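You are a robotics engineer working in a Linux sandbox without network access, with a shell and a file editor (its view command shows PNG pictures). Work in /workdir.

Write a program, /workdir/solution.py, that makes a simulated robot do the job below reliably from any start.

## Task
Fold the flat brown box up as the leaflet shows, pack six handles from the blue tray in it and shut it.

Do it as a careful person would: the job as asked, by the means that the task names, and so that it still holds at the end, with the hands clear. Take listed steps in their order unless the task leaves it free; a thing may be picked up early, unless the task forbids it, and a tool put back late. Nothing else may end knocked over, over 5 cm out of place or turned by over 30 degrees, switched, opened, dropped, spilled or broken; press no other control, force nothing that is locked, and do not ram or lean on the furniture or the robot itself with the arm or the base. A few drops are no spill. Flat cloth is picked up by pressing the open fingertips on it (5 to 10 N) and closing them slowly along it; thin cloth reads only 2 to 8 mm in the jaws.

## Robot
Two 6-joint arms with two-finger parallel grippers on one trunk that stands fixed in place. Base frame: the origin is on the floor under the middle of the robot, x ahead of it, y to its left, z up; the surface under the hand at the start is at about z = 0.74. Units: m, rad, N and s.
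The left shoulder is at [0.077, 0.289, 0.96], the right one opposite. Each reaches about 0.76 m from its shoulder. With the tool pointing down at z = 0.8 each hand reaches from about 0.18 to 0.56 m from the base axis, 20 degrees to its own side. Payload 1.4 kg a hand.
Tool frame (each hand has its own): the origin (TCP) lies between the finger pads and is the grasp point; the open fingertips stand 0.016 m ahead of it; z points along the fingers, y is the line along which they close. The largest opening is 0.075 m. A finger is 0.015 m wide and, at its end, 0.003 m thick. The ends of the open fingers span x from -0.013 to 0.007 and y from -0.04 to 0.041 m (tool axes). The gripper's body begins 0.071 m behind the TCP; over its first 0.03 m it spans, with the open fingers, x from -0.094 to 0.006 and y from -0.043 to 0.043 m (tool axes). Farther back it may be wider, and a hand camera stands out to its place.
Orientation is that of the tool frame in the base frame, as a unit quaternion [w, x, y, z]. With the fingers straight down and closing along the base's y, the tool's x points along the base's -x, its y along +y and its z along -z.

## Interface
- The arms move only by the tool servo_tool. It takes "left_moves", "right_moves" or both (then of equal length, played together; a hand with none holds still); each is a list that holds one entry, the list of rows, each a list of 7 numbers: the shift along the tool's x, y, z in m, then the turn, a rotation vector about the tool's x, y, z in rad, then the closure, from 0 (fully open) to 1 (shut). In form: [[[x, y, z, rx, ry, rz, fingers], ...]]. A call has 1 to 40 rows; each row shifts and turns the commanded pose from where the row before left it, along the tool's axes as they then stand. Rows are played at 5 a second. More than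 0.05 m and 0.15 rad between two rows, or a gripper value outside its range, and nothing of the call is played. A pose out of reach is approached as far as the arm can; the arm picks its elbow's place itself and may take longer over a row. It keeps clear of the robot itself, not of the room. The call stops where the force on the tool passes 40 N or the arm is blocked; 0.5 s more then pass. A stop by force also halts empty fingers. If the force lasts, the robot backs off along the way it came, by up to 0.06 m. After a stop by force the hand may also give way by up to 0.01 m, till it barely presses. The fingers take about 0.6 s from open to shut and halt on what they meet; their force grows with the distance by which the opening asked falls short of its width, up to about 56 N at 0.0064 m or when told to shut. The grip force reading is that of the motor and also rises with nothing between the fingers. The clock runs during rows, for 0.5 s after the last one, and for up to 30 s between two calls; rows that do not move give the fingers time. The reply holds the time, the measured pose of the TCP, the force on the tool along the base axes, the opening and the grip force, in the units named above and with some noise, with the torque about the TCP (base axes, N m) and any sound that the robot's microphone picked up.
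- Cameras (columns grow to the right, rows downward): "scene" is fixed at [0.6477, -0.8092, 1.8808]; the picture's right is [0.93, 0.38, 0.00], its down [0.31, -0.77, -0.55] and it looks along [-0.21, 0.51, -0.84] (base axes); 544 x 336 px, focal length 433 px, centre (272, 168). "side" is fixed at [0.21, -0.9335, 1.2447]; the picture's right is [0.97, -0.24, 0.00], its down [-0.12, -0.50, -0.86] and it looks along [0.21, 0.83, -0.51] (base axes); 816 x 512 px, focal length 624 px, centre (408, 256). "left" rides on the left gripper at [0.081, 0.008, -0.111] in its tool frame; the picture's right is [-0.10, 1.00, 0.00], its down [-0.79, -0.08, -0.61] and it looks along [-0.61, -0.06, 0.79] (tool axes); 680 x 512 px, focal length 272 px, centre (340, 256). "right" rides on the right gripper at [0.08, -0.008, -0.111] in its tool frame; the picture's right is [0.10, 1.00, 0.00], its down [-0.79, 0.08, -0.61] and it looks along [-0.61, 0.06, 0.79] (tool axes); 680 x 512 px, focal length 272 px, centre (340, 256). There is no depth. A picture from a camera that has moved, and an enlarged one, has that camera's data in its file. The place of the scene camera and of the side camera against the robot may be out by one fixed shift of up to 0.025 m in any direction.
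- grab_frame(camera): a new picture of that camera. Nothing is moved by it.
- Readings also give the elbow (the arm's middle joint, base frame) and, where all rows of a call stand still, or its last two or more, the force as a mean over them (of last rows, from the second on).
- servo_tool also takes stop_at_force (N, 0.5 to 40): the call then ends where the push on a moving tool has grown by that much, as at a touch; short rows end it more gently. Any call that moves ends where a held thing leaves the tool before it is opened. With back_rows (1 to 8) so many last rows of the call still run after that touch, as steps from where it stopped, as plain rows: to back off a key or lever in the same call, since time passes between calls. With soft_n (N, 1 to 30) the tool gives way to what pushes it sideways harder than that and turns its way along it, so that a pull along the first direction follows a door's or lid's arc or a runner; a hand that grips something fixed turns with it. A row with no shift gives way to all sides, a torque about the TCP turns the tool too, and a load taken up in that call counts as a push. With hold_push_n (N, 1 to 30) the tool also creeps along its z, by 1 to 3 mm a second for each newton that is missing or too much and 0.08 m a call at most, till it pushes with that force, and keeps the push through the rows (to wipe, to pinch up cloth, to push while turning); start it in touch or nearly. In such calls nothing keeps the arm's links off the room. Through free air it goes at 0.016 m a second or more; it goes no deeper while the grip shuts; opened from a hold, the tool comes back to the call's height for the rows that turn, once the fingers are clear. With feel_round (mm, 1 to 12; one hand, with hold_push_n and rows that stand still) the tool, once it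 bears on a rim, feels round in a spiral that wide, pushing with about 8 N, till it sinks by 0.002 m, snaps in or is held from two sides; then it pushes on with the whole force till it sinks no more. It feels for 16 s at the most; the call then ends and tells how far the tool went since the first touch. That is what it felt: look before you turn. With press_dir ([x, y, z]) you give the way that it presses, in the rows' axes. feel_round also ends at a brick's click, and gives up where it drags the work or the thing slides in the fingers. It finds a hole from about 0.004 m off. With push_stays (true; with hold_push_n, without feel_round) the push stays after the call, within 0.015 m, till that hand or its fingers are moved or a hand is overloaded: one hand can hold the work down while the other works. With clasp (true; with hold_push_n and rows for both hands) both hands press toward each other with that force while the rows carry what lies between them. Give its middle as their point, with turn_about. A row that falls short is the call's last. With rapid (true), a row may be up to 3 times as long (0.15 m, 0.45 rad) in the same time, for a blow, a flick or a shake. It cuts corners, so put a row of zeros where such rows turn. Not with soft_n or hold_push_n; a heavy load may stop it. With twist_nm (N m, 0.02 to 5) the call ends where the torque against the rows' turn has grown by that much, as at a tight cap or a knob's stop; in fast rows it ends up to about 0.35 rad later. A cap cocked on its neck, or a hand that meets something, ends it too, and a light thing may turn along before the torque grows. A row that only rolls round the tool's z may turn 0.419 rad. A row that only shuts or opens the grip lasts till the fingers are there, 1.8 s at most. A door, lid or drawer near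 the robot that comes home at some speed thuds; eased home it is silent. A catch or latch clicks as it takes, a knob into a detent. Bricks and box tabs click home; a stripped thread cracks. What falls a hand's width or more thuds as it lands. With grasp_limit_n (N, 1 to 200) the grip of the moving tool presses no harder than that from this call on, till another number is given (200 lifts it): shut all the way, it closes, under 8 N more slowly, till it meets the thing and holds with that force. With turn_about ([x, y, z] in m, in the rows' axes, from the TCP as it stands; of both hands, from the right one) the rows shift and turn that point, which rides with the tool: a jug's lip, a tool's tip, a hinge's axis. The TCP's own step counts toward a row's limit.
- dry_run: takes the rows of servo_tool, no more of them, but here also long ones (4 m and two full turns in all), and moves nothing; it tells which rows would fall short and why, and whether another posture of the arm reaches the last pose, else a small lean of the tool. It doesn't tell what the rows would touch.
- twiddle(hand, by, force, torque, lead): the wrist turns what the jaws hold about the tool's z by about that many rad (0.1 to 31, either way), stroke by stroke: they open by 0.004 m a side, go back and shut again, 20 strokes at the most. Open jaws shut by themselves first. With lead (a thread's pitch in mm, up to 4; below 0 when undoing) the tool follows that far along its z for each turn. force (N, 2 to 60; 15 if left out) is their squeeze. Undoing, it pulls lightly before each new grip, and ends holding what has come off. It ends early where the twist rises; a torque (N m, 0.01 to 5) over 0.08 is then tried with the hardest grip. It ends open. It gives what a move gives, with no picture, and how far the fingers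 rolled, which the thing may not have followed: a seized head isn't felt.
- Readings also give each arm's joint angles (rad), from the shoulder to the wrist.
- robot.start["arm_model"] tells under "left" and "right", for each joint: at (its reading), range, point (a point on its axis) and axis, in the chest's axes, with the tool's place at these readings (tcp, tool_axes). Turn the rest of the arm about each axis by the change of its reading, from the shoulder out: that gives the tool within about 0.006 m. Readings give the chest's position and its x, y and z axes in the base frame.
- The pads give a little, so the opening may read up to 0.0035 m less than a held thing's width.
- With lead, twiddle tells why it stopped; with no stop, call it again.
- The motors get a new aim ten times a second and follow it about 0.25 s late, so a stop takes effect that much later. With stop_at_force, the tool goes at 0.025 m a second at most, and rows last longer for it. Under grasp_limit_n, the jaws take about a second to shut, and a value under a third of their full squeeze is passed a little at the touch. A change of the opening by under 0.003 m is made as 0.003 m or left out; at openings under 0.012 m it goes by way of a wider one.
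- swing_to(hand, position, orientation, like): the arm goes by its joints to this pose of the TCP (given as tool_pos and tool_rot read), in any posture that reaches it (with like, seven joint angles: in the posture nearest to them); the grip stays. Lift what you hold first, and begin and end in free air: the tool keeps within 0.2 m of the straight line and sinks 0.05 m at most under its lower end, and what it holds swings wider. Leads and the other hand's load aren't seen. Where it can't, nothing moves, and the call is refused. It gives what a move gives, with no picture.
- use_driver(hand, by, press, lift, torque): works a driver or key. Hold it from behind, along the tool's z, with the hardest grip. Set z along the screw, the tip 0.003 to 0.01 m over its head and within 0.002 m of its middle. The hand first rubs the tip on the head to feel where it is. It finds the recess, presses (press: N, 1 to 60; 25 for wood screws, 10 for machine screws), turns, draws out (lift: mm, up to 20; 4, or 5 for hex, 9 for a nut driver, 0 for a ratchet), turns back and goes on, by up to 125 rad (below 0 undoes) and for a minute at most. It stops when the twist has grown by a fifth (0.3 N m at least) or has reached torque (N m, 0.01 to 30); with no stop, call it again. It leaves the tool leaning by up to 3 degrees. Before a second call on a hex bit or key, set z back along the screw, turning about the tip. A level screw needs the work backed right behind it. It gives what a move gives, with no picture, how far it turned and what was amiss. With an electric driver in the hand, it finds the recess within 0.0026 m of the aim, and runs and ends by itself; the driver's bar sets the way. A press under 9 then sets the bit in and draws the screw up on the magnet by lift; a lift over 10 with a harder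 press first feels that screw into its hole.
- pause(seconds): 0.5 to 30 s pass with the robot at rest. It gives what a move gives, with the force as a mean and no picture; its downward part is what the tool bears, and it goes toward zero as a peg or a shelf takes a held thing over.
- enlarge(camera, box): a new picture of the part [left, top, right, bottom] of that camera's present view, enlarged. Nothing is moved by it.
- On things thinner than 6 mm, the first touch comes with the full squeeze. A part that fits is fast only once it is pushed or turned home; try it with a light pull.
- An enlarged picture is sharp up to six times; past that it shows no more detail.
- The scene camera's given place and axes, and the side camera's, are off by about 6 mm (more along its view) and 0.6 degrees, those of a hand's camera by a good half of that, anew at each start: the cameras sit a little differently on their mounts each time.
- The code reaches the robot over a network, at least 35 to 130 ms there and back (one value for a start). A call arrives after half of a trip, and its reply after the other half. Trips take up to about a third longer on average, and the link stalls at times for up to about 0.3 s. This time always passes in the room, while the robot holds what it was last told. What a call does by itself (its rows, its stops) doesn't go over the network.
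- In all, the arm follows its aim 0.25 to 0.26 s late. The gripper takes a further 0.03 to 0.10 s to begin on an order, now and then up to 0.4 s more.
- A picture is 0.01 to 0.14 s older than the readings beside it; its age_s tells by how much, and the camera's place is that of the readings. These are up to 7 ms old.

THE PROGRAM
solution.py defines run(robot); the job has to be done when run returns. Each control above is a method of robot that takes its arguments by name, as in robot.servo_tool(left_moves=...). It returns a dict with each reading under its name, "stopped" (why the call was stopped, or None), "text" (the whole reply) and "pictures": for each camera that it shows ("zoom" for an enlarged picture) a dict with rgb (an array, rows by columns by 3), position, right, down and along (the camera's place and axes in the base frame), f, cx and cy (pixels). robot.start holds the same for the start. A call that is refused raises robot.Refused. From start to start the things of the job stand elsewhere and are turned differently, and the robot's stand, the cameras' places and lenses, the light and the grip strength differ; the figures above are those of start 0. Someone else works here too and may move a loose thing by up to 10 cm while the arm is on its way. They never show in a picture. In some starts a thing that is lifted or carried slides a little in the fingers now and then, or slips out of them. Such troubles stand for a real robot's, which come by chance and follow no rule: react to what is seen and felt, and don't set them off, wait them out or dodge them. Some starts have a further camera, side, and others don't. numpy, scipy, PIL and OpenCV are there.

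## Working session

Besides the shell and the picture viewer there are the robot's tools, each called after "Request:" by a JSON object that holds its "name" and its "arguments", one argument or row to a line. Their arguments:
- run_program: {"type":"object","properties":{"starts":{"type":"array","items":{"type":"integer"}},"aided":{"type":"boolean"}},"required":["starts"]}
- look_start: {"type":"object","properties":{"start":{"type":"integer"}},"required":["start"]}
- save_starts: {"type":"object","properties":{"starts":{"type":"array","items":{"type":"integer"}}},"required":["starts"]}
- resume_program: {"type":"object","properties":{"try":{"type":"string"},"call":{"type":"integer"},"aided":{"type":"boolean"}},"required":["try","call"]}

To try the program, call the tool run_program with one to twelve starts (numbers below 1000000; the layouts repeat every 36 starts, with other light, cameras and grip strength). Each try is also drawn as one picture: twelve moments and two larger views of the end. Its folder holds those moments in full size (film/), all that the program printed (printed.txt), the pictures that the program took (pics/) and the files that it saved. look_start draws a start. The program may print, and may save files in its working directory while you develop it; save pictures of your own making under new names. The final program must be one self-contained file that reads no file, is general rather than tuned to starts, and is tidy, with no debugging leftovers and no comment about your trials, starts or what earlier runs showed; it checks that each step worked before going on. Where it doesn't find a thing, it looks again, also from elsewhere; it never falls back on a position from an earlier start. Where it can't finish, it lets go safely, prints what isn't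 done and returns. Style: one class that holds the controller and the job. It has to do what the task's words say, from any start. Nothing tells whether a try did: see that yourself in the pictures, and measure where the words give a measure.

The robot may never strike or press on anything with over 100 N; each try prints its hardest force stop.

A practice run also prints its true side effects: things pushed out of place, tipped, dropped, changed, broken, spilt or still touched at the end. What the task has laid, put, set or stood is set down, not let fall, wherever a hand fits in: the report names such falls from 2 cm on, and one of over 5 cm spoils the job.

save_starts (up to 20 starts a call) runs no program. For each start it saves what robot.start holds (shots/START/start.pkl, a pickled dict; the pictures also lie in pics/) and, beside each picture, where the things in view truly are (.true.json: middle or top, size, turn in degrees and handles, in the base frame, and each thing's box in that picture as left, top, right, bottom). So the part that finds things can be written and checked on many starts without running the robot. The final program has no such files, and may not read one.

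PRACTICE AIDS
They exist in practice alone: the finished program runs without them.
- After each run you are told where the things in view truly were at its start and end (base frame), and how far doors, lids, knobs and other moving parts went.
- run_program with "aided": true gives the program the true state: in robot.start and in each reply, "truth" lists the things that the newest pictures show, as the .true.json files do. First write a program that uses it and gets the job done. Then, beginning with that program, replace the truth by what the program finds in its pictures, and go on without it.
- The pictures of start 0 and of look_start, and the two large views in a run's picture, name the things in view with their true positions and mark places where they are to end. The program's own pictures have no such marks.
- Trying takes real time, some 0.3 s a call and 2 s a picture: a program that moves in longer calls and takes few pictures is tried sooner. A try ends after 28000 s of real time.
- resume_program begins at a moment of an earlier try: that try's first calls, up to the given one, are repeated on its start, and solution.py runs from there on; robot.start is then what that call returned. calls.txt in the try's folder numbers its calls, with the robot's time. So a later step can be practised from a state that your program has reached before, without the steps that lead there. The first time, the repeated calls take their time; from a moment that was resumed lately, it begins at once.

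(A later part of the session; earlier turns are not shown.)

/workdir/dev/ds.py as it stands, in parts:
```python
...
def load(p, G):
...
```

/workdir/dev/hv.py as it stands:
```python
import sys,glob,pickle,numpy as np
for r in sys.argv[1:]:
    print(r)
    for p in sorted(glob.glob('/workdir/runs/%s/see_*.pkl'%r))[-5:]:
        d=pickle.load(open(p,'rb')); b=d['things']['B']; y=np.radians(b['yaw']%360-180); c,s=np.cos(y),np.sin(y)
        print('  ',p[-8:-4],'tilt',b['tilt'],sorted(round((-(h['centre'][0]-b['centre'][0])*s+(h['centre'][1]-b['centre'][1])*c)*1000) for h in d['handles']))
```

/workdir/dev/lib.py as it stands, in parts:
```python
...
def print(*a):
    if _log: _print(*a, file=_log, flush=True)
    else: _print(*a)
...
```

```bash
cd /workdir; awk '{ if (match($0, /#[0-9]+/)) c=substr($0,RSTART+1,RLENGTH-1)+0; if (c>=380 && c<=642) print }' runs/115_start43/log.txt | grep -v -E "^-- ck|^took|^put|plan|inside" | cut -c1-170 | head -70; for s in 39 40 46 41 43 49 51 52 53 54; do echo "== $s"; grep -E "^st +l #[0-9]+ (66|80) " runs/115_start$s/log.txt | head -9 | cut -c8-60 | tr '\n' ';'; echo; grep -A5 -E "^st +l #[0-9]+ 80 " runs/115_start$s/log.txt | grep "st  *r" | head -4 | cut -c8-60 | tr '\n' ';'; echo; done
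```

```text
pinned  l #383 [-25 35 1] F -1 -0 11  
pinch   r #389 far wing [107 -178 116|107 -176 117] F -0 0 1 gap 2.2 g 54 
over    r #391 far wing [70 -159 131|69 -160 130] F 1 -0 1 gap 2.2 g 33 
off     r #397 far wing [98 -190 159|75 -182 165] F 0 -1 0 gap 25.2 g 0 box 412 -106 -26 t0 back=40 fw=68
   choose right (((107, -200), -1, 30), 0, 151) room 0.19 free -5 apart 23 share 1.00
   choose left ((-25, 35), (0, 12), 90) room 0.31 free 4 apart 23 share 1.00
pinned  l #403 [-26 33 1] F -2 0 12  
pinch   r #410 far wing [91 -142 104|89 -142 105] F 0 0 -1 gap 2.2 g 33 
over    r #412 far wing [61 -150 98|60 -152 96] F 1 2 0 gap 2.4 g 33 
off     r #418 far wing [94 -149 146|68 -148 147] F -0 -0 1 gap 25.2 g 0 box 412 -106 -26 t0 fw=88
   choose right (((-107, -231), 1, 15), 20, 80) room 0.24 free -9 apart 109 share 1.00
   choose left ((-25, 35), (0, 12), 90) room 0.31 free 5 apart 109 share 1.00
pinned  l #425 [-27 35 1] F 2 -0 15  
pinch   r #431 near wing [-107 -179 115|-106 -178 117] F -0 -0 -0 gap 2.4 g 33 
over    r #433 near wing [-88 -161 132|-86 -161 132] F -1 -1 1 gap 2.2 g 32 
off     r #439 near wing [-122 -197 157|-105 -183 168] F -0 1 0 gap 25.2 g 0 box 413 -106 -25 t0 flap=-6 nw=44
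   choose right (((-107, -231), -1, 30), 0, 151) room 0.32 free -5 apart 43 share 1.00
   choose left ((-25, 35), (0, 12), 90) room 0.30 free 3 apart 43 share 1.00
pinned  l #448 [-25 34 1] F 1 0 12  
pinch   r #453 near wing [-99 -171 123|-101 -172 122] F 0 -1 0 gap 2.4 g 33 
over    r #455 near wing [-63 -177 122|-64 -176 123] F -2 -1 1 gap 2.4 g 33 
off     r #461 near wing [-73 -176 172|-99 -176 172] F 1 1 -1 gap 25.2 g 0 box 413 -106 -25 t0 nw=88
   choose right (((0, -284), -1, 78), 0, 100) room 0.37 free 15 apart 144 share 1.00
   choose left (0, 1, -12) room 0.54 free 37 apart 144 share 1.00
pinned  l #468 [-1 70 47] F 2 2 12  
pinch   r #473 flap [-0 -228 142|-0 -227 143] F -0 -0 1 gap 2.4 g 33 
over    r #475 flap [2 -228 117|2 -226 115] F -1 -1 2 gap 2.4 g 33 
off     r #481 flap [-11 -216 190|-11 -192 186] F 1 -0 -2 gap 25.2 g 0 box 411 -108 -25 t0 back=35 flap=56
   choose right (0, -1, 0) room 0.49 free 29 apart 63 share 1.00
   choose left (0, 1, -12) room 0.51 free 31 apart 63 share 1.00
pinned  l #608 [-1 70 47] F 3 2 14  
st      r #617 [-2 -74 46] F -2 -6 7  
st      r #627 [-1 -77 38|-1 -27 74] F 0 -1 2 gap 61.0 g 1 
st      l #628 [-9 72 54] F -0 0 -1  
st      r #630 89 62 -4 [-8 -82 38|-6 -32 74] F -0 -0 2 gap 61.0 g 1 
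st      l #633 [0 84 120] F 3 0 -2  
st      l #635 66 59 0 [0 77 108] F 0 0 0  
st      l #637 66 72 1 [-1 71 100] F -0 2 2  
st      l #639 66 85 1 [-1 65 92] F 2 1 1  
st      l #641 66 98 3 [-3 59 88] F -0 4 2  
== 39
 l #821 66 56 -1 [-1 79 106] F -0 0 1  ; l #823 66 69 -1 [-1 73 99] F -1 1 2  ; l #825 66 82 2 [-2 66 91] F -0 2 1  ; l #827 66 95 2 [-2 60 89] F -0 3 2  ; l #829 66 106 3 [-4 58 84] F -1 3 1  ; l #831 66 106 3 [-3 59 83] F -1 4 1  ; l #841 80 101 6 [-1 69 61] F -0 2 0  ;
 r #845 [2 -78 39|2 -22 60] F -0 1 4 gap 60.5 g 2 ; r #846 [2 -78 37|2 -22 54] F 0 1 3 gap 57.5 g 1 ; r #847 [2 -78 36|2 -22 50] F 3 2 1 gap 57.5 g 1 ; r #848 [1 -78 37|1 -22 50] F 0 -0 2 gap 57.5 g 1 ;
== 40
 l #637 66 59 -1 [0 77 112] F -1 1 1  ; l #639 66 72 -1 [-0 72 103] F 0 2 1  ; l #641 66 85 2 [-2 63 93] F 0 2 1  ; l #643 66 98 4 [-6 56 85] F -1 2 1  ; l #645 66 106 5 [-5 57 84] F -2 2 1  ; l #647 66 106 5 [-4 57 84] F -1 2 0  ; l #657 80 101 8 [-3 68 62] F -0 2 0  ;
 r #661 [1 -79 39|2 -22 60] F 0 1 3 gap 60.4 g 0 ; r #662 [1 -77 39|1 -22 55] F -1 -0 2 gap 57.6 g 1 ; r #663 [1 -77 37|1 -21 51] F 0 -0 4 gap 57.5 g 0 ; r #664 [1 -77 38|1 -21 51] F -0 0 3 gap 57.5 g 0 ;
== 46
 l #633 66 58 -1 [0 76 103] F 0 1 -0  ; l #635 66 71 0 [-0 71 97] F 0 2 -0  ; l #637 66 84 2 [-1 65 91] F 0 2 2  ; l #639 66 97 3 [-2 59 87] F -2 4 2  ; l #641 66 106 4 [-5 56 80] F 0 3 1  ; l #643 66 106 4 [-5 57 78] F 0 2 -0  ; l #653 80 101 5 [-3 66 60] F -2 2 0  ;
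 r #657 [3 -81 38|2 -24 58] F -0 0 2 gap 60.5 g 0 ; r #658 [1 -78 38|1 -23 54] F -0 -1 2 gap 57.5 g 1 ; r #659 [2 -78 38|1 -22 51] F 2 1 3 gap 57.5 g 0 ; r #660 [1 -78 38|1 -22 51] F 0 -1 2 gap 57.5 g 0 ;
== 41
 l #684 66 59 0 [-1 75 105] F 1 1 -0  ; l #686 66 72 -1 [-1 70 101] F -2 1 1  ; l #688 66 85 2 [-1 63 93] F 1 3 1  ; l #690 66 98 3 [-2 58 88] F -0 3 2  ; l #692 66 106 4 [-4 57 82] F 1 5 0  ; l #694 66 106 4 [-4 58 83] F -2 3 0  ; l #704 80 101 6 [-1 67 62] F -1 2 1  ;
 r #708 [1 -80 40|2 -23 60] F -1 -0 4 gap 60.5 g 1 ; r #709 [1 -78 39|1 -23 55] F -0 -1 3 gap 57.5 g 1 ; r #710 [1 -78 38|1 -22 51] F 1 -0 3 gap 57.3 g 0 ; r #711 [1 -78 38|1 -22 51] F -1 -0 2 gap 57.3 g 0 ;
== 43
 l #635 66 59 0 [0 77 108] F 0 0 0  ; l #637 66 72 1 [-1 71 100] F -0 2 2  ; l #639 66 85 1 [-1 65 92] F 2 1 1  ; l #641 66 98 3 [-3 59 88] F -0 4 2  ; l #643 66 106 4 [-4 59 82] F -1 4 0  ; l #645 66 106 4 [-4 60 83] F -1 3 0  ; l #655 80 101 6 [-1 68 61] F -1 4 2  ;
 r #659 [1 -79 42|1 -21 63] F -1 -2 8 gap 61.0 g 0 ; r #660 [1 -77 46|1 -22 63] F -2 -3 11 gap 58.3 g 2 ; r #661 [1 -74 48|1 -18 63] F -1 -4 13 gap 57.8 g 0 ; r #662 [1 -74 48|1 -18 63] F -1 -5 13 gap 57.8 g 0 ;
== 49
 l #644 66 59 3 [-0 78 98] F 1 2 1  ; l #646 66 72 2 [-1 72 92] F 1 2 1  ; l #648 66 85 2 [-1 65 89] F 2 1 2  ; l #650 66 98 3 [-3 60 86] F 0 3 2  ; l #652 66 106 4 [-3 59 85] F -1 3 1  ; l #654 66 106 4 [-3 60 82] F -0 4 0  ; l #664 80 101 4 [-1 67 61] F -1 3 1  ;
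 r #668 [2 -78 37|2 -23 58] F 0 -0 3 gap 58.8 g 0 ; r #669 [2 -78 36|2 -22 52] F -0 -1 2 gap 58.8 g 0 ; r #670 [2 -78 37|2 -21 51] F -1 -2 3 gap 58.8 g 0 ; r #671 [2 -78 37|2 -21 50] F -1 -1 3 gap 58.8 g 0 ;
== 51
 l #663 66 59 0 [-1 77 106] F -1 0 0  ; l #665 66 72 1 [-2 71 99] F -1 1 2  ; l #667 66 85 2 [-2 64 92] F 1 2 2  ; l #669 66 98 3 [-2 59 89] F 1 3 3  ; l #671 66 106 3 [-3 57 84] F 0 4 1  ; l #673 66 106 3 [-5 58 83] F -2 3 1  ; l #683 80 101 6 [-2 68 61] F -2 1 1  ;
 r #687 [1 -80 40|1 -23 60] F -1 -1 3 gap 60.5 g 0 ; r #688 [1 -78 38|1 -22 54] F -1 1 2 gap 57.5 g 1 ; r #689 [1 -78 38|1 -22 52] F -1 -0 2 gap 57.5 g 0 ; r #690 [1 -77 39|1 -21 51] F -0 -1 3 gap 57.5 g 1 ;
== 52
 l #635 66 60 -3 [-1 79 100] F -1 0 0  ; l #637 66 73 0 [-1 71 95] F -0 1 1  ; l #639 66 86 2 [-2 64 90] F 0 3 1  ; l #641 66 99 3 [-4 58 85] F -1 3 1  ; l #643 66 106 3 [-2 58 84] F -0 4 1  ; l #645 66 106 3 [-3 58 84] F -2 2 0  ; l #655 80 101 4 [-1 66 62] F 0 4 0  ;
 r #659 [1 -79 39|1 -23 59] F -1 -0 2 gap 60.0 g 1 ; r #660 [1 -79 38|1 -21 56] F -0 -0 3 gap 60.0 g 1 ; r #661 [1 -78 38|1 -22 51] F -2 -2 3 gap 57.1 g 0 ; r #662 [1 -78 38|1 -22 51] F 1 0 3 gap 57.1 g 0 ;
== 53
 l #694 66 60 -1 [-1 75 102] F -3 0 0  ; l #696 66 73 0 [-1 70 96] F -1 0 1  ; l #698 66 86 2 [-1 64 91] F -0 3 2  ; l #700 66 99 3 [-2 59 88] F -0 3 1  ; l #702 66 106 4 [-4 58 82] F -0 4 1  ; l #704 66 106 4 [-4 59 81] F -2 2 0  ; l #714 80 101 4 [-1 66 61] F -0 2 1  ;
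 r #718 [2 -78 37|2 -23 58] F 0 0 4 gap 58.9 g 1 ; r #719 [1 -78 38|1 -22 55] F 0 -0 2 gap 58.9 g 1 ; r #720 [1 -78 36|1 -21 50] F -2 -2 4 gap 58.9 g 1 ; r #721 [1 -78 37|1 -21 51] F 0 0 4 gap 58.9 g 0 ;
== 54
 l #642 66 60 -1 [1 75 102] F 0 0 0  ; l #644 66 73 0 [1 69 95] F 1 2 0  ; l #646 66 86 0 [-0 64 91] F 0 2 1  ; l #648 66 99 3 [-3 58 86] F -1 3 2  ; l #650 66 106 4 [-3 57 85] F 0 4 1  ; l #652 66 106 4 [-5 58 82] F -0 3 1  ; l #662 80 101 4 [-1 66 60] F 0 3 1  ;
 r #666 [1 -80 39|1 -23 59] F -1 -0 4 gap 60.5 g 0 ; r #667 [1 -79 37|2 -23 53] F -1 -2 3 gap 57.5 g 1 ; r #668 [1 -79 39|1 -23 52] F -1 -1 4 gap 57.5 g 0 ; r #669 [1 -78 38|1 -22 50] F 1 -1 3 gap 57.5 g 0 ;
```

```bash
cd /workdir; python3 - <<'EOF'
import pickle,glob
for p in sorted(glob.glob('runs/115_start43/see_0[4-7]*.pkl')):
    e=pickle.load(open(p,'rb')); t=e['things']; a=e['result']['angles']
    print(p[-8:-4], *['%s %s%s/%.0f'%(k, t.get('B '+n,{}).get('now'), '*' if 'B '+n in e['fresh'] else '', a[m]) for k,n,m in (('fw','left lid wing','far wing'),('nw','right lid wing','near wing'),('flap','lid flap','flap'),('fs','left side','far side'),('ns','right side','near side'),('lid','lid','lid'),('fr','front wall','front'))])
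EOF
python3 dev/hv.py 115_start43; ls runs/115_start43/pics | awk -F_ '$1>=600 && $1<=760' | grep png | tr '\n' ' '
```

```text
0400 fw 68.5*/69 nw 0.3/0 flap 0.9/1 fs 89.4/91 ns 88.8*/89 lid 9.3/9 fr 89.5*/89
0404 fw 68.5*/70 nw 0.3/0 flap 0.9/0 fs 89.4/91 ns 88.8*/90 lid 9.3/8 fr 89.5*/89
0418 fw 87.8*/88 nw 0.3*/0 flap 0.9*/0 fs 89.4*/91 ns 88.8/91 lid 8.3*/8 fr 89.5/89
0421 fw 87.8/88 nw 0.3*/0 flap 0.9*/0 fs 89.4/91 ns 88.8*/90 lid 8.3/8 fr 89.5*/90
0426 fw 87.8/88 nw 0.3*/0 flap 0.9/0 fs 89.4/92 ns 88.8*/90 lid 8.3/9 fr 89.5*/90
0439 fw 87.8*/88 nw 43.6*/43 flap -6.2*/0 fs 89.4/93 ns 88.8*/90 lid 9.5*/8 fr 89.5/92
0443 fw 87.8/89 nw 43.6*/43 flap -6.2/0 fs 89.4/92 ns 88.8*/89 lid 9.5/8 fr 89.5*/91
0449 fw 87.8/89 nw 43.6*/44 flap -6.2/0 fs 89.3*/92 ns 88.8*/90 lid 9.5/8 fr 89.5*/91
0461 fw 87.8*/90 nw 88.2*/88 flap -6.4*/-0 fs 89.3/92 ns 88.7*/89 lid 9.1*/6 fr 89.5/91
0464 fw 87.8/89 nw 88.2/88 flap -6.4*/-0 fs 89.3/93 ns 88.7*/89 lid 8.4*/5 fr 89.5*/91
0469 fw 87.8/89 nw 88.2/88 flap -6.3*/-0 fs 89.3*/93 ns 88.8*/90 lid 8.4/5 fr 90.5*/91
0481 fw 87.8*/90 nw 88.2*/87 flap 56.3*/56 fs 89.3/92 ns 88.8*/88 lid 8.6*/8 fr 89.5/91
0483 fw 87.8*/89 nw 88.2/87 flap 56.3/56 fs 89.3*/91 ns 88.8/88 lid 8.6/8 fr 89.5*/90
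0496 fw 87.8*/89 nw 88.2/87 flap 56.3*/57 fs 89.3*/92 ns 88.8/88 lid 8.6/9 fr 89.5/90
0503 fw 87.8*/89 nw 88.2/87 flap 56.3/57 fs 89.3*/91 ns 88.8/88 lid 8.6/9 fr 89.5*/90
0515 fw 87.8/89 nw 88.2/87 flap 56.3*/57 fs 89.3*/91 ns 88.8/88 lid 8.6/9 fr 89.5*/89
0523 fw 87.8*/88 nw 88.2/87 flap 56.3/57 fs 89.3*/91 ns 88.8/88 lid 8.6/9 fr 89.5*/89
0536 fw 87.8/89 nw 88.2/87 flap 56.3*/57 fs 89.3*/91 ns 88.8/88 lid 8.6/9 fr 89.5*/89
0544 fw 87.8*/89 nw 88.2/87 flap 56.3/57 fs 89.3*/91 ns 88.8/88 lid 8.6/9 fr 89.5*/90
0555 fw 87.8/89 nw 88.2*/88 flap 56.3*/57 fs 89.3/91 ns 88.8*/88 lid 8.6/8 fr 89.5/89
0562 fw 87.8*/89 nw 88.2/88 flap 56.3/57 fs 89.3*/91 ns 88.8/88 lid 8.6/9 fr 89.5*/89
0574 fw 87.8/89 nw 88.2/88 flap 56.3*/58 fs 89.3/91 ns 88.8*/88 lid 8.6/8 fr 89.5*/87
0582 fw 87.8*/89 nw 88.2/88 flap 56.3/58 fs 89.3*/91 ns 88.8/88 lid 8.6/9 fr 89.5*/88
0593 fw 87.8/89 nw 88.2/88 flap 56.3*/58 fs 89.3/91 ns 88.8*/88 lid 8.6/9 fr 89.5*/88
0601 fw 87.8*/89 nw 88.2/88 flap 56.3/58 fs 89.3*/91 ns 88.8/88 lid 8.6/9 fr 89.5*/89
0604 fw 87.8/89 nw 88.2/88 flap 56.3*/58 fs 89.3*/92 ns 88.8*/88 lid 8.6/9 fr 89.5*/89
0630 fw 87.7*/89 nw 88.1*/88 flap 56.0*/57 fs 89.2/92 ns 88.8/89 lid 60.3*/62 fr 89.4/90
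0670 fw 87.6/90 nw 88.0*/88 flap 59.3*/80 fs 89.2/92 ns 88.8/89 lid 44.7*/41 fr 89.4*/90
0672 fw 87.6/89 nw 88.0/89 flap 59.3/77 fs 89.1*/93 ns 88.8*/89 lid 44.7/39 fr 89.4*/90
0694 fw 87.6*/90 nw 88.0*/88 flap 52.7*/55 fs 89.1/92 ns 88.8/90 lid 30.2*/29 fr 89.5*/89
0706 fw 87.6*/90 nw 88.0/88 flap 52.7/55 fs 89.1*/92 ns 88.8/90 lid 30.2/29 fr 89.5*/90
0719 fw 87.6*/90 nw 88.0/88 flap 52.7/55 fs 91.4*/90 ns 88.8/90 lid 30.2/29 fr 89.5*/91
0722 fw 87.6/90 nw 88.0/88 flap 52.7*/55 fs 91.4*/91 ns 88.8*/89 lid 30.7/30 fr 89.5*/91
0749 fw 75.9*/89 nw 87.9*/88 flap 52.7*/53 fs 91.4/92 ns 88.9/91 lid 45.4*/44 fr 89.4/91
0758 fw 75.9/89 nw 87.9*/88 flap 52.7*/56 fs 88.7/92 ns 88.9/92 lid 44.5*/43 fr 89.5*/89
0760 fw 75.9/88 nw 87.9/89 flap 52.7/56 fs 88.7*/93 ns 88.9*/91 lid 44.5/43 fr 89.5*/90
0782 fw 75.9*/87 nw 87.9*/88 flap 50.9*/52 fs 88.9/92 ns 88.9/92 lid 30.0*/30 fr 89.4*/90
0794 fw 75.9/87 nw 87.9/88 flap 50.9/52 fs 88.9/92 ns 88.9*/90 lid 30.0/30 fr 89.4*/90
115_start43
   0942 tilt 0 [-43, -42, -6, -4, 34, 36]
   0953 tilt 0 [-43, -41, -6, -3, 34, 36]
   0956 tilt 0 [-43, -41, -6, -3, 34, 36]
   0982 tilt 0 [-44, -43, -7, -4, 33, 35]
   0991 tilt 0 [-43, -42, -6, -4, 34, 36]
606_left.png 613_right.png 616_left.png 625_left.png 633_right.png 637_left.png 645_left.png 653_right.png 656_left.png 683_left.png 720_right.png 723_left.png 726_left.png 745_right.png 748_left.png 751_right.png 753_right.png 755_right.png 757_left.png 760_right.png 
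```

```bash
cd /workdir; wc -l src/*.py; cat src/b.sh; cat src/d_job.py
```

```text
   215 src/a_geo.py
   401 src/b_vis.py
   476 src/c_ctl.py
   761 src/d_job.py
    10 src/e1.py
    11 src/e10.py
     5 src/e11.py
    16 src/e12.py
    12 src/e13.py
    21 src/e14.py
     7 src/e15.py
     4 src/e16.py
    59 src/e2.py
    59 src/e2_front.py
    23 src/e3.py
    32 src/e4.py
     8 src/e5.py
     4 src/e6.py
    20 src/e7.py
     4 src/e8.py
     4 src/e9.py
    85 src/x_dev.py
  2237 total
#!/bin/bash
cd /workdir/src; cat a_geo.py b_vis.py c_ctl.py d_job.py "$@" > ../solution.py; python3 -m py_compile ../solution.py

    # ------------------------------------------------------------ where the fingers go

    @staticmethod
    def crease(name, along=0.0):
        """A frame on the table under a panel's crease, with x pointing out over the panel."""
        panel = PANELS[name]
        return pose(panel['point'] * [1, 1, 0], rot(UP * panel['way'])) @ pose(mm(0, along, 0))

    def fingers_at(self, name, stance, x, z, roll, width=0):
        """Puts the inner fingertip at (x, z) in a crease's frame, and the outer one roll degrees above it.

        A stance is a place along the crease, the side that the hand faces and its lean along the crease.
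        Gives the tip pose, the inner fingertip's place and the opening.
        """
        (along, side, lean), R = stance, rot([0, -rad(roll), 0])
        crease = self.crease(name, along)
        middle = mm(x, 0, z + 6 * abs(np.sin(rad(lean)))) + R @ mm(width / 2, 0, 0)
        return crease @ pose(middle, R @ rot([rad(lean), 0, 0]) @ axes(-UP, [0, side, 0])), move(crease, mm(x, 0, z)), width

    def reach(self, hand, name, spots, leans, keys, **more):
        """The stances at a crease in which a hand may go through the keys (x, z, roll and perhaps the opening)."""
        return Reach(hand, list(itertools.product(spots, (1, -1), leans)),
                     lambda stance: [self.fingers_at(name, stance, *key)[0] for key in keys],
                     lambda stance: abs(stance[2]) / 150 + abs(stance[0] - spots[0]) / 1000,
                     **dict(dict(card=self.card([NAMES[k] for k in carried_by(name)]), loaded=slice(1, None)), **more))

    def press_on(self, hand, tip, force):
        """Comes down slowly on something from just above it, and pushes with a force (box frame)."""
        force, height = A(force, float), (self.tip(hand)[2, 3] - tip[2, 3]) * 1000
        first = force * min(1, 9 / norm(force))
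        self.go(hand, *[self.aim(hand, raised(tip, z)) for z in (10, 6, 3, 0, -3, -6) if z < height],
                *[self.aim(hand, tip, first * share) for share in (0.6, 1, 1)])
        if norm(force) > 9:
            self.go(hand, self.aim(hand, tip, (first + force) / 2), self.aim(hand, tip, force), rest=1)

    # ------------------------------------------------------------ holding and moving the box

    def pin_reach(self, spots, force, sweep=({},), leans=((0, 12), (0, 23), (0, 33), (-15, 20), (-15, 32), (-10, 40), (-25, 25))):
        def tip(option):
            spot, lean, heading = option
            R = axes([-np.tan(rad(lean[0])), -np.tan(rad(lean[1])), -1], [np.cos(rad(heading)), np.sin(rad(heading)), 0])
            return pose(mm(*spot, 2.8 + 6 * abs(R[2, 0]) + 2.6 * abs(R[2, 1])), R)

        inland = {spot: move(self.B, mm(*spot, 0))[0] - self.table_edge for spot in spots}
        spots = [spot for spot in spots if inland[spot] >= min(0.022, max(inland.values()))]
        return Reach('left', list(itertools.product(spots, leans, (90, 135, 180, 225))),
                     lambda option: [tip(option), raised(tip(option), 45)], lambda option: norm(option[1]) / 400,
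                     np.vstack([self.card(**angles) for angles in sweep]), None, force, slice(1))

    def rim_reach(self, keys=(), force=14):
        """The ways to hold the box down by its front wall's rim."""
        return self.reach('left', 'front', (0,), (0, -12, 12, -22, 22), ((-4, 53, -48), (6, 98, -48), *keys),
                          card=self.card(NAMES), force=(0, -force / 4, -force), loaded=slice(1))

    def pin(self, reach, option):
        """Holds the box down with the left hand's shut fingertips."""
        (tip, above), self.holder = reach.poses(option)[:2], 'left'
        self.approach('left', above, 0)
        self.look('left')
        self.settle('left', raised(tip, 14))
        self.press_on('left', tip, reach.force)
        self.note('pinned', 'left')
        if norm(difference(self.tip('left'), tip)[:3]) > 0.013:
            raise Lost('the fingertips have slid off the box')

    def unpin(self):
        self.lift_off('left', 60)
        self.park('left')
        self.doubt(3, 1.5)

    def standing_sides(self):
        return [name for name in ('far side', 'near side') if self.angles[name] > 70]

    def hold_reach(self, hand, walls, spots, leans, places=(), force=(0, 0, 0), sweep=()):
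        def tip(option):
            angle, middle = self.angles[option[0]], -3.4 if option[0] == 'front' else 0
            return self.fingers_at(option[0], option[1:], middle + 21 * np.cos(rad(angle)), 21, angle - 90)[0]

        return Reach(hand, list(itertools.product(walls, spots, (1, -1), leans)),
                     lambda option: [tip(option), raised(tip(option), 45)]
                     + [inv(self.B) @ place_pose(place) @ tip(option) for place in places],
                     lambda option: abs(option[3]) / 300 + abs(option[1] - spots[0]) / 500,
                     np.vstack([self.card(FRONT if 'front' in walls else walls, **angles) for angles in sweep or [{}]]), 2, force, slice(1))

    def hold(self, reach, option):
        """Takes a wall between the fingers."""
        hand = self.holder = reach.hand
        self.approach(hand, raised(reach.poses(option)[0], 55), 36)
        self.look(hand)
        self.settle(hand, reach.poses(option)[0])
        self.grip(hand, 0, grasp_limit_n=50)
        self.note('hold', hand)
        if not 1 < self.gap(hand) < 12:
            raise Lost('no wall between the fingers')
        self.angles[option[0]] = 90
        self.grasp[hand] = reach.poses(option)[0]
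        self.go(hand, self.aim(hand, self.grasp[hand]), rest=1)

    def let_go(self, hand, height=55):
        self.go(hand, self.aim(hand, self.tip(hand)))
        if 1 < self.gap(hand) < 30:
            self.grip(hand, 30)
        self.lift_off(hand, height)
        self.doubt(3, 1.5)

    def carry(self, place):
        """Draws the box over the table to another place: by a side wall, or else under a fingertip."""
        start, walls = self.state[-3:].copy(), self.standing_sides()
        count = int(norm((place - start) * [1, 1, 0.2]) / 0.01) + 1
        along = lambda tip: [inv(self.B) @ place_pose(start + (place - start) * k / count) @ tip for k in range(count + 1)]
        if walls:
            reach = self.hold_reach('right', walls, (0, 20, -20), (0, -8, 8), [place])
            self.hold(reach, self.choose(reach))
            self.go('right', *[self.aim('right', tip) for tip in along(self.grasp['right'])], rest=1)
            self.state[-3:] = place
            self.settle('right', self.grasp['right'])
            self.let_go('right')
        else:
            at = lambda pitch: pose(mm(0, -20, 2.8 + pitch / 10), rot([0, -rad(pitch), 0]) @ axes(-UP, [-1, 0, 0]))
            tips = along(at(self.choose(Reach('right', (0, 12, 24, 36), lambda pitch: along(at(pitch)), lambda pitch: pitch / 200))))
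            force = 8 * (0.4 * unit(tips[-1][:3, 3] - tips[0][:3, 3]) - UP)
            self.approach('right', raised(tips[0], 50), 0)
            self.look('right')
            self.settle('right', raised(tips[0], 14))
            self.press_on('right', tips[0], [0, 0, -8])
            self.go('right', *[self.aim('right', tip, force) for tip in tips])
            for _ in range(2):
                self.follow('right', tips[-1], tips[-1][:3, 3], 0, force, 2)
            self.lift_off('right', 70)
            self.state[-3:] = place
        self.doubt(6, 3)
        self.look('right', reaches=ROUGH)
        self.note('off', 'right', 'carried', np.round(self.state[-3:] * [1000, 1000, 57.3]))

    # ------------------------------------------------------------ the side walls

    def side_reaches(self, name):
        """Nipping a side wall up, pushing it over, and holding the blank down meanwhile."""
        k = np.sign(PANELS[name]['point'][0])
        return [self.reach('right', name, (0, 25, -25), (0, -10, 10), ((-20, 40, -2, 75), (-20, 3, 26, 66))),
                self.reach('right', name, (0, 20, -20), (0, 10 * k, 20 * k),
                           ((53, 45, -4, -64), (50, 0, -4, -64), (20, 38, -2, -40), (-32, 14, 0, -40)), force=(-6 * k, 0, -3)),
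                self.pin_reach(list(itertools.product((0, -20 * k, -40 * k), (45, 66, 84))), (2 * k, 0, -17),
                               [{name: angle} for angle in (60, 90, 115, 140)])]

    def nip_side(self, name, reach):
        """One finger stands on the base, the other one grips the flat wall's edge, and a roll of the hand bends it up."""
        def press(width, roll, force=19.5):
            tip, at, _ = self.fingers_at(name, stance, -20, 2.8, roll, width)
            push = self.crease(name)[:3, :3] @ [far * max(roll, 0) / 200 - 0.07, 0, -1]
            return self.aim('right', tip, push * force, at + (tip[:3, 3] - at) * 0.7 * (roll < 0))

        stance, far = self.choose(reach), 'far' in name
        level = -3.3 if far else -2.2  # the pressing arm bends, which lifts the finger that is farther from the robot
        hover = lambda z: self.fingers_at(name, stance, -20, z, level, FULL_WIDTH)[0]
        self.approach('right', hover(40), FULL_WIDTH)
        self.look('right')
        self.settle('right', hover(12))
        self.go('right', *[self.aim('right', hover(z)) for z in (9, 6, 3, 0, -3, -5)],
                *[press(FULL_WIDTH, level, force) for force in (7, 13, 19.5)], rest=1)
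        self.note('planted', 'right', name)
        self.go('right', press(68, level), width=60 - 6 * far, rest=1, grasp_limit_n=17 - 3 * far)
        self.note('shut', 'right', name)
        self.play('right', [(press(68 - roll / 8, roll), self.width['right']) for roll in (5, 12, 19, 25, 29)]
                  + [(press(70, roll, force), 70) for roll, force in ((26, 17), (14, 12), (6, 6))])
        aslant = self.fingers_at(name, stance, -75, 50, 12, FULL_WIDTH)[0]
        self.go('right', *[self.toward('right', tip) for tip in (hover(20), hover(40), aslant)], width=FULL_WIDTH, rest=1)
        self.doubt(3, 1.5)
        self.look('right', [name])
        self.note('off', 'right', 'nipped')

    def fold_side(self, name):
        """The left hand holds the blank down, while a right finger lifts a side wall by its edge and folds it right over."""
        nipping, pushing, pinning = self.side_reaches(name)
        self.arrange(WALL_STATION, slack=0.025 if self.standing_sides() else 0.2)
        if self.angles[name] < 9:
            return self.nip_side(name, nipping)
        crease = self.crease(name)[:3, :3]
        stance, spot = self.choose_both(pushing, pinning, lambda stance, spot: (spot[0][1] - stance[0] * crease[1, 1]) / 400)
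        finger = lambda x, z, roll=-4, width=64: self.fingers_at(name, stance, x, z, roll, -width)[:2]
        push = lambda x, z, inward, up: self.aim('right', finger(x, z)[0], crease @ [-inward, 0, up], finger(x, z)[1])
        edge = lambda angle, below: (48 * np.cos(rad(angle)), max(0, 48 * np.sin(rad(angle)) - below))
        self.approach('right', finger(edge(self.angles[name], 0)[0] + 6, edge(self.angles[name], -25)[1])[0], 64)
        self.pin(pinning, spot)
        self.look('right')
        angle = self.angles[name]
        x, z = edge(angle, 12)
        self.settle('right', finger(x + 5, z + 9)[0])
        self.go('right', *[push(x + 5, z + rise, 0, 0) for rise in (5, 2, -1)], push(x + 4, z, 0, -3 * (z == 0)))
        if angle < 45:
            self.go('right', *[push(x, z, inward, -2.5 * (z == 0)) for inward in (2, 4, 5.5, 5.5)],
                    *[push(*edge(a, 48 * np.sin(rad(angle)) - z), 5.5, 1) for a in np.linspace(angle, 55, 6)[1:]])
            self.note('st', 'right', 'lifted')
            self.angles[name] = 65
            self.doubt(3, 1.5)
            self.look('right', [name])
            if self.angles[name] < 35:
                raise Lost('the wall has not come up')
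        for a, below, inward in ((62, 8, 4), (76, 11, 4.5), (90, 12, 5)):
            if a > self.angles[name]:
                self.follow('right', *finger(*edge(a, below), -2, 40), 40, crease @ [-inward, 0, 0])
        for a, force in ((105, 4.8), (120, 5.5), (133, 7), (143, 9), (144, 9.5)):
            self.follow('right', *finger(*behind((37,), (a,), 0, -100), 0, 40), 40, crease @ A([-np.sin(rad(a)), 0, np.cos(rad(a))]) * force, 3)
        self.note('st', 'right', 'over')
        self.wait(4)
        self.go('right', *[self.aim('right', finger(*behind((39,), (a,), 0, -100), 0, 40)[0], [0, 0, -force])
                           for a, force in ((140, 4), (130, 2), (115, 0), (95, 0), (72, 0))])
        self.lift_off('right', 55)
        self.unpin()
        self.angles[name] = 82
        self.look('right', [name])
        self.note('off', 'right', name)

    # ------------------------------------------------------------ the ears, the wings and the flap

    def pinch(self, name, grasp, angle, **angles):
        """The tip pose that pinches a tab which is folded to this angle: at a point, facing a side and with a lean."""
        (point, side, lean), out, way = grasp, rot(UP * PANELS[name]['way'])[:, 0], A([*PINCHES[name][1], 0])
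        M, c, s = panel_poses(np.eye(4), dict(self.angles, **angles, **{name: angle}))[name], np.cos(rad(lean)), np.sin(rad(lean))
        return M @ pose(mm(*point, 1.4), axes(way * c - out * s, side * (out * c + way * s)))

    def twist_reach(self, name, leads, ends, **angles):
        """The ways to pinch a tab, with the jaws turned ahead of it by one of the leads, and to turn it to one of the ends."""
        def poses(option):
            grasp, lead, end = option
            tips = [turn_about(pivot, shaft * rad(angle)) @ flat[grasp] for angle in np.linspace(now + lead, end, 7)]
            return [tips[0] @ pose(mm(0, 0, -45))] + tips

        (points, _, leans), now = PINCHES[name], self.angles[name]
        parent = panel_poses(np.eye(4), dict(self.angles, **angles))[PANELS[name]['parent']]
        pivot, shaft = move(parent, PANELS[name]['point']), parent[:3, :3] @ PANELS[name]['axis']
        flat = {grasp: self.pinch(name, grasp, 0, **angles) for grasp in itertools.product(points, (1, -1), leans)}
        return Reach('right', list(itertools.product(flat, leads, ends)), poses,
                     lambda option: abs(option[0][2] - leans[0]) / 400 + option[1] / 120 + np.interp(ends[0] - option[2], (0, 7, 17, 77), (0, 0.1, 0.4, 0.7)),
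                     self.card([name], **angles), None, (0, 0, -12 * (name in EARS)), slice(1, None), 0.001)
< truncated lines 263-515 >
...se."""
        x, z = behind((48.2, 142.3, length), (90, lid, flap), 0, -100) + off * A([np.sin(rad(90 + lid + flap)), -np.cos(rad(90 + lid + flap))])
        return self.fingers_at('front', stance, -153 - x + 1.5 + shift * 1000, max(z, 55), -55)

    def on_rim(self, side, x, z, roll=-48):
        return self.fingers_at('front', side, x, z, roll)[0]

    def under_lid(self):
        """The fingertips' way down behind the leaning lid, to its lower end."""
        angles = self.angles['back'], self.angles['lid']
        return [(behind((48.2, 142.3), angles, 0, -100)[0] + 28, 115, -60),
                *[(*behind((48.2, length), angles, 0, -100) + [20, 0], -60) for length in (70, 35)], (60, 34, -60)]

    def shut_reaches(self):
        keys = (*self.under_lid(), (47, 34, -60), (1, 38, -42), (-37, 98, -58, 72), (-69, 54, -13, 72))
        return [self.reach('right', 'back', (0,), (0, -12, 12), keys, checked=1, force=(0, 6, -4), loaded=slice(4, None)),
                self.rim_reach(((25, 135, -55), (-20, 100, -55), (-13, 58, -55)))]

    def shut_lid(self):
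        """The right hand folds the lid down, while the left one holds the box and then tucks the flap in."""
        self.repeat('the lid is not open', 3, lambda: self.lid_angle() < 85, LID, self.open_lid)
        self.crease_flap()
        folding, pinning = self.shut_reaches()
        self.arrange(LID_STATION, reaches=(folding, pinning))
        stance, side = self.choose_both(folding, pinning)
        self.park('right')
        self.pin(pinning, side)
        way = [self.fingers_at('back', stance, *key)[0] for key in self.under_lid()]
        self.approach('right', way[0], 0)
        self.go('right', *[self.aim('right', tip) for tip in way[1:]], rest=1, stride=0.012)
        for x, z, roll, inward, up in STAND_UP:
            self.follow('right', *self.fingers_at('back', stance, x, z, roll), A([0, inward, up]))
        self.note('st', 'right')
        self.extra['right'] = np.zeros(3)
        for key in SPREADING:
            self.follow('right', *self.fingers_at('back', stance, *key), A([0, 2, -0.5]), 0.5)
        for step in LOWERING:
            self.lower_lid(stance, *step)
        self.extra['right'][:2] = 0
        self.lower_lid(stance, *LOWERING[-1])
        self.note('st', 'right')
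        self.lift_off('left', 16)
        self.note('st', 'left')
        self.go('left', *[self.aim('left', self.on_rim(side, *key)) for key in ((35, 68), (45, 120, -55))], rest=1)
        self.doubt(6, 1.5)
        self.angles.update(back=88, lid=62)
        self.look('left', ['lid'])
        self.note('st', 'right', round(self.angles['back']), round(self.angles['lid']), round(self.yielded(stance, 66) * 1000))
        if self.lid_angle() < 135 or self.yielded(stance, 66) < -0.022:
            raise Lost('the lid does not stay down')
        self.note('save')
        self.tuck_flap(stance, side)

    def tuck_flap(self, stance, side):
        """The left hand bends the flap in, which also pushes the box back against the right hand, and both lower the lid."""
        start, rest, slid = self.lid_angle() - 90, self.angles['flap'], -self.yielded(stance, 66)
        self.state[-3:-1] -= self.B[:2, 1] * slid
        ahead = slid - 0.048 * np.cos(rad(self.angles['back']))
        self.settle('left', self.on_flap(side, start, rest, 25, 16, ahead)[0])
        self.note('st', 'left')
        shift = 0
        for lid, flap in [(66, flap) for flap in (*np.arange(rest + 2, 100, 13), 106)] + [(lid, 128 - lid / 3) for lid in (66, 69, 72.5, 76, 79, 80)]:
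            left = np.interp(flap - rest, (2, 41), (1, 0))
            length = np.interp(lid, (66, 72), (25, 17))
            tip, at, _ = self.on_flap(side, lid + (start - 66) * left, flap, length, 0, shift + (ahead - shift) * left)
            force = min(0.15 * (flap - rest), 6.5) * unit(mm(0, -76.5, 49.6) - at) - 0.8 * UP
            self.follow('left', tip, at, 0, force, 3)
            self.lower_lid(stance, lid + 3 * (flap > 100), 0.8 - 0.9 * force[1] * (1 - left), 2 + (flap > 100))
            shift = self.yielded(stance, lid + 3 * (flap > 100))
            self.note('st', 'left', round(lid), round(flap), round(shift * 1000))
        self.note('save')
        self.lower_lid(stance, 80, 4.5, 3.5)
        self.go('left', self.aim('left', self.tip('left') @ pose(mm(0, 0, -4))), rest=1)
        self.lower_lid(stance, 82, 2, 4.5)
        self.go('left', *[self.aim('left', self.on_rim(side, x, z, -55)) for x, z in ((10, 66), (30, 100))], rest=1)
        self.note('st', 'right')
        for step in ((86, 2, 5), (89, 2, 5.5), (90, 2, 5.5)):
            self.lower_lid(stance, *step)
            self.note('st', 'right')
        self.note('save')
        self.go('right', self.aim('right', self.tip('right')), self.aim('right', pose(mm(0, -6, 8)) @ self.tip('right')))
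        self.note('st', 'right')
        self.lift_off('right', 140)
        self.angles.update(back=88, lid=92, flap=87)
        self.inspect(LID)
        self.note('off', 'right')

    def press_lid(self):
        """Presses the lid home, where its flap has not gone all the way in."""
        pressing = self.reach('left', 'front', (0,), (0, -12, 12, -22, 22), ((-24, 59, -25), (-24, 100, -25)),
                              card=self.card(NAMES), force=(0, 0, -1), loaded=slice(1))
        self.pin(pressing, self.choose(pressing))
        self.unpin()
        self.inspect(LID)
        self.note('off', 'left')

    # ------------------------------------------------------------ the handles

    def over_handle(self, centre, heading, pitch):
        """The tip pose (box frame) that holds a handle at this place and heading (base frame)."""
        R = rot(UP * heading) @ rot([0, -rad(pitch), 0]) @ axes(-UP, [-1, 0, 0])
        return inv(self.B) @ pose(centre, R) @ pose([0, 0, 0.004])

    def pick_reach(self, hand, handle):
        ways = [(handle[3] + np.pi * k, turn, pitch) for k in (-1, 0, 1) for turn in (0, -12, 12) for pitch in (0, 12, 24, 35, 43)]
        tip = lambda way: self.over_handle(handle[:3], way[0] + rad(way[1]), way[2])
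        across = 4 * max(0, 0.25 - abs(handle[1] - PARK[HANDS[hand == 'left']][1, 3]))
        return Reach(hand, ways, lambda way: [tip(way), raised(tip(way), 55)], lambda way: way[2] / 400 + abs(way[1]) / 300 + across, self.card())

    def put_reach(self, hand, slot, pitches):
        tip = lambda pitch: self.over_handle(move(self.B, mm(*slot, 17.5)), self.state[-1], pitch)
        return Reach(hand, pitches, lambda pitch: [tip(pitch), raised(tip(pitch), 60)], lambda pitch: abs(pitch - pitches[0]) / 200, self.card())

    def in_box(self, handle):
        return (abs(move(inv(self.B), handle[:3])[:2]) < [0.088, 0.078]).all()

    def plan_handle(self, handle, slot):
        """The hand that suits a handle and its place best, how it takes the handle and its pitch when laying it down."""
        plans = []
        for hand in HANDS:
            reach = self.pick_reach(hand, handle)
            for pitch in (0, 12, 24, 35, 43):
                take = self.rate(reach._replace(options=[way for way in reach.options if way[2] == pitch]), 0)[0]
                put = self.rate(self.put_reach(hand, slot, [p for p in (pitch, pitch - 12, pitch + 12) if p == pitch or -1 < p < 37]), 0)[0]
                plans.append((take.worth + put.worth, hand, take.option, put.option))
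        self.note('plan', None, np.round(handle, 3), slot, max(plans))
        return max(plans)[1:]

    def set_down(self, hand, tip):
        self.settle(hand, raised(tip, 34))
        self.go(hand, *[self.aim(hand, raised(tip, z)) for z in (24, 15, 8, 4, 0, -3)], rest=1)
        self.note('put', hand)

    def pack_handle(self, handle, slot):
        """Takes a handle and lays it down at its place in the box, or back where it was if the box has moved."""
        hand, way, pitch = self.plan_handle(handle, slot)
        self.chosen = [(hand, way)]
        self.park(HANDS[hand == 'left'])
        grasp = lambda: self.over_handle(handle[:3], way[0] + rad(way[1]), way[2])
        self.approach(hand, raised(grasp(), 28) @ pose(mm(0, 0, -45)), 60)
        view = self.picture(hand)
        near = min(find_handles(view, *self.cameras([view])), key=lambda found: norm(found[:2] - handle[:2]), default=None)
        if near is None or norm(near[:2] - handle[:2]) > 0.045:
            return self.loose.clear()
        turn = (near[3] - handle[3] + np.pi / 2) % np.pi - np.pi / 2
        if abs(turn) > 0.6 or norm(near[:2] - handle[:2]) > 0.025:
            return self.loose.insert(0, near)
        handle, way = near, (way[0] + turn, *way[1:])
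        self.grip(hand, 38 if self.in_box(handle) else 56)
        self.settle(hand, raised(grasp(), 26))
        self.settle(hand, grasp())
        self.grip(hand, 0, grasp_limit_n=25)
        self.note('took', hand)
        holding, lay = lambda: 21 < self.gap(hand) < 34, self.put_reach(hand, slot, [pitch]).poses
        try:
            if holding():
                self.lift_off(hand, 30)
                self.approach(hand, lay(pitch)[1], 0, TABLE + 0.085)
                self.look(hand)
        except Lost:
            if holding():
                self.approach(hand, raised(grasp(), 55), 0, TABLE + 0.085)
                self.set_down(hand, grasp())
            raise
        else:
            if holding():
                self.set_down(hand, lay(pitch)[0])
            else:
                self.loose.clear()
        finally:
            self.grip(hand, max(34, self.gap(hand) + 7), rest=1)
            self.lift_off(hand, 60)

    def count_handles(self):
        """Looks into the box: which places in it are empty, and which handles lie askew in it."""
        def misplaced(handle, slot):
            turn = (handle[3] - self.state[-1] + np.pi / 2) % np.pi - np.pi / 2
            return max(*abs(move(inv(self.B), handle[:3])[:2] - mm(*slot)) / [0.015, 0.008], abs(turn) / 0.4)

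        view = self.view_from('right', (30, 0, 150), 0, 0)
        self.doubt(2, 1)
        self.accept([view], self.interpret([view], self.state[-3:], (), CLOSE))
        inside = [handle for handle in find_handles(view, *self.cameras([view])) if self.in_box(handle)]
        self.note('inside', None, *[np.round([*move(inv(self.B), h[:3])[:2] * 1000, deg(h[3] - self.state[-1])]) for h in inside])
        leeway = 1.8 if len(inside) >= 6 else 1
        self.empty = [slot for slot in SLOTS if all(misplaced(handle, slot) > leeway for handle in inside)]
        self.askew = [handle for handle in inside if all(misplaced(handle, slot) > leeway for slot in SLOTS)]

    def search_handles(self):
        """The handles outside the box, those in the tray first, from the first view that shows any."""
        for hand, x, y, pitch in (('left', 0.42, 0.14, 15), ('left', 0.31, 0.14, 0), ('left', 0.44, 0.3, 20), ('right', 0.42, -0.25, 15),
                                  ('right', 0.3, -0.2, 0), ('left', 0.44, -0.02, 25)):
            self.park(HANDS[hand == 'left'])
            view, C = self.overlook(hand, x, y, pitch)
            around = lambda handle: pixels(view, C, handle[:3] + mm(*itertools.product((-30, 0, 30), (-30, 0, 30), (-15,))))
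            found = [handle for handle in find_handles(view, C) if not self.in_box(handle) and handle[0] < 0.75 and abs(handle[1]) < 0.6]
            if found:
                return sorted(found, key=lambda handle: handle[0] + (sample(view['blue'], around(handle), 0).sum() < 2))
        raise Unfinished('no further handle is found')

    def pack_next(self):
        self.count_handles()
        if self.empty:
            self.arrange(LID_STATION)
            self.loose = self.loose or ([] if self.askew else self.search_handles())
            self.pack_handle(self.askew[0] if self.askew else self.loose.pop(0), self.empty[0])

    # ------------------------------------------------------------ the job

    def repeat(self, failure, tries, done, hinges, step, *arguments):
        """Does a step until it shows as done; where the box is not as expected, lets go and looks for it first."""
        while not done():
            tries -= 1
            if tries < 0:
                raise Unfinished(failure)
            try:
                step(*arguments)
            except Lost as trouble:
                self.note('lost', None, trouble)
                self.shunned.update(self.chosen)
                self.clear()
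                self.inspect(hinges)
            self.note('save')
        self.shunned.clear()

    def clear(self):
        """Lets go of the box, with the hand that holds it last, and takes both hands away."""
        for leave in (lambda hand: self.tip(hand)[2, 3] < 0.11 and self.let_go(hand, 80), self.park):
            for hand in sorted(HANDS, key=lambda hand: hand == self.holder) * 2:
                try:
                    leave(hand)
                except Lost:
                    self.note('lost', None, 'while clearing')

    def begin(self):
        self.inspect(())
        for hand, views in CALIBRATION.items():
            self.repeat('the blank is not seen well enough', 3, lambda: hand in self.calibrated, (), self.calibrate, hand, *views)
        self.survey()

    def fold(self):
        up = lambda name, angle: lambda: self.angles[name] > angle
        for name in ('near side', 'far side'):
            self.repeat('the %s does not stay up' % name, 12, up(name, 77), [name], self.fold_side, name)
        for name in EARS:
            self.repeat('the %s does not stay in' % name, 5, up(name, 84), PANELS[name]['chain'], self.fold_ear, name)
        self.repeat('the front wall is not raised', 4, up('front', 28), FRONT[:3], self.raise_front)
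        self.repeat('the front wall is not locked', 5, lambda: self.angles['front'] > 80 and self.clicks, FRONT[:3], self.roll_front)
        self.angles.update(LOCKED)
        self.repeat('the back wall is not raised', 4, up('back', 25), LID, self.raise_lid)
        for name in ('far wing', 'near wing'):
            self.repeat('the %s does not stay in' % name, 6, up(name, 85), PANELS[name]['chain'], self.fold_wing, name)
        self.crease_flap()

    def crease_flap(self):
        self.repeat('the flap is not creased', 4, lambda: self.angles['flap'] > 42, LID, self.fold_flap)

    def pack(self):
        self.repeat('not all six handles are in the box', 18, lambda: not self.empty, (), self.pack_next)

    def shut(self):
        self.repeat('the lid is not shut', 5, lambda: self.lid_angle() > 172, LID, self.shut_lid)
        self.repeat('the lid stays a little ajar', 2, lambda: self.lid_angle() > 176, LID, self.press_lid)

    def work(self):
        try:
            for stage in (self.begin, self.fold, self.pack, self.shut):
                stage()
            print('The box is folded, holds the six handles and is shut.')
        except (Unfinished, Lost, self.robot.Refused) as failure:
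            print('The job is not done: %s.' % failure)
        finally:
            self.clear()
```

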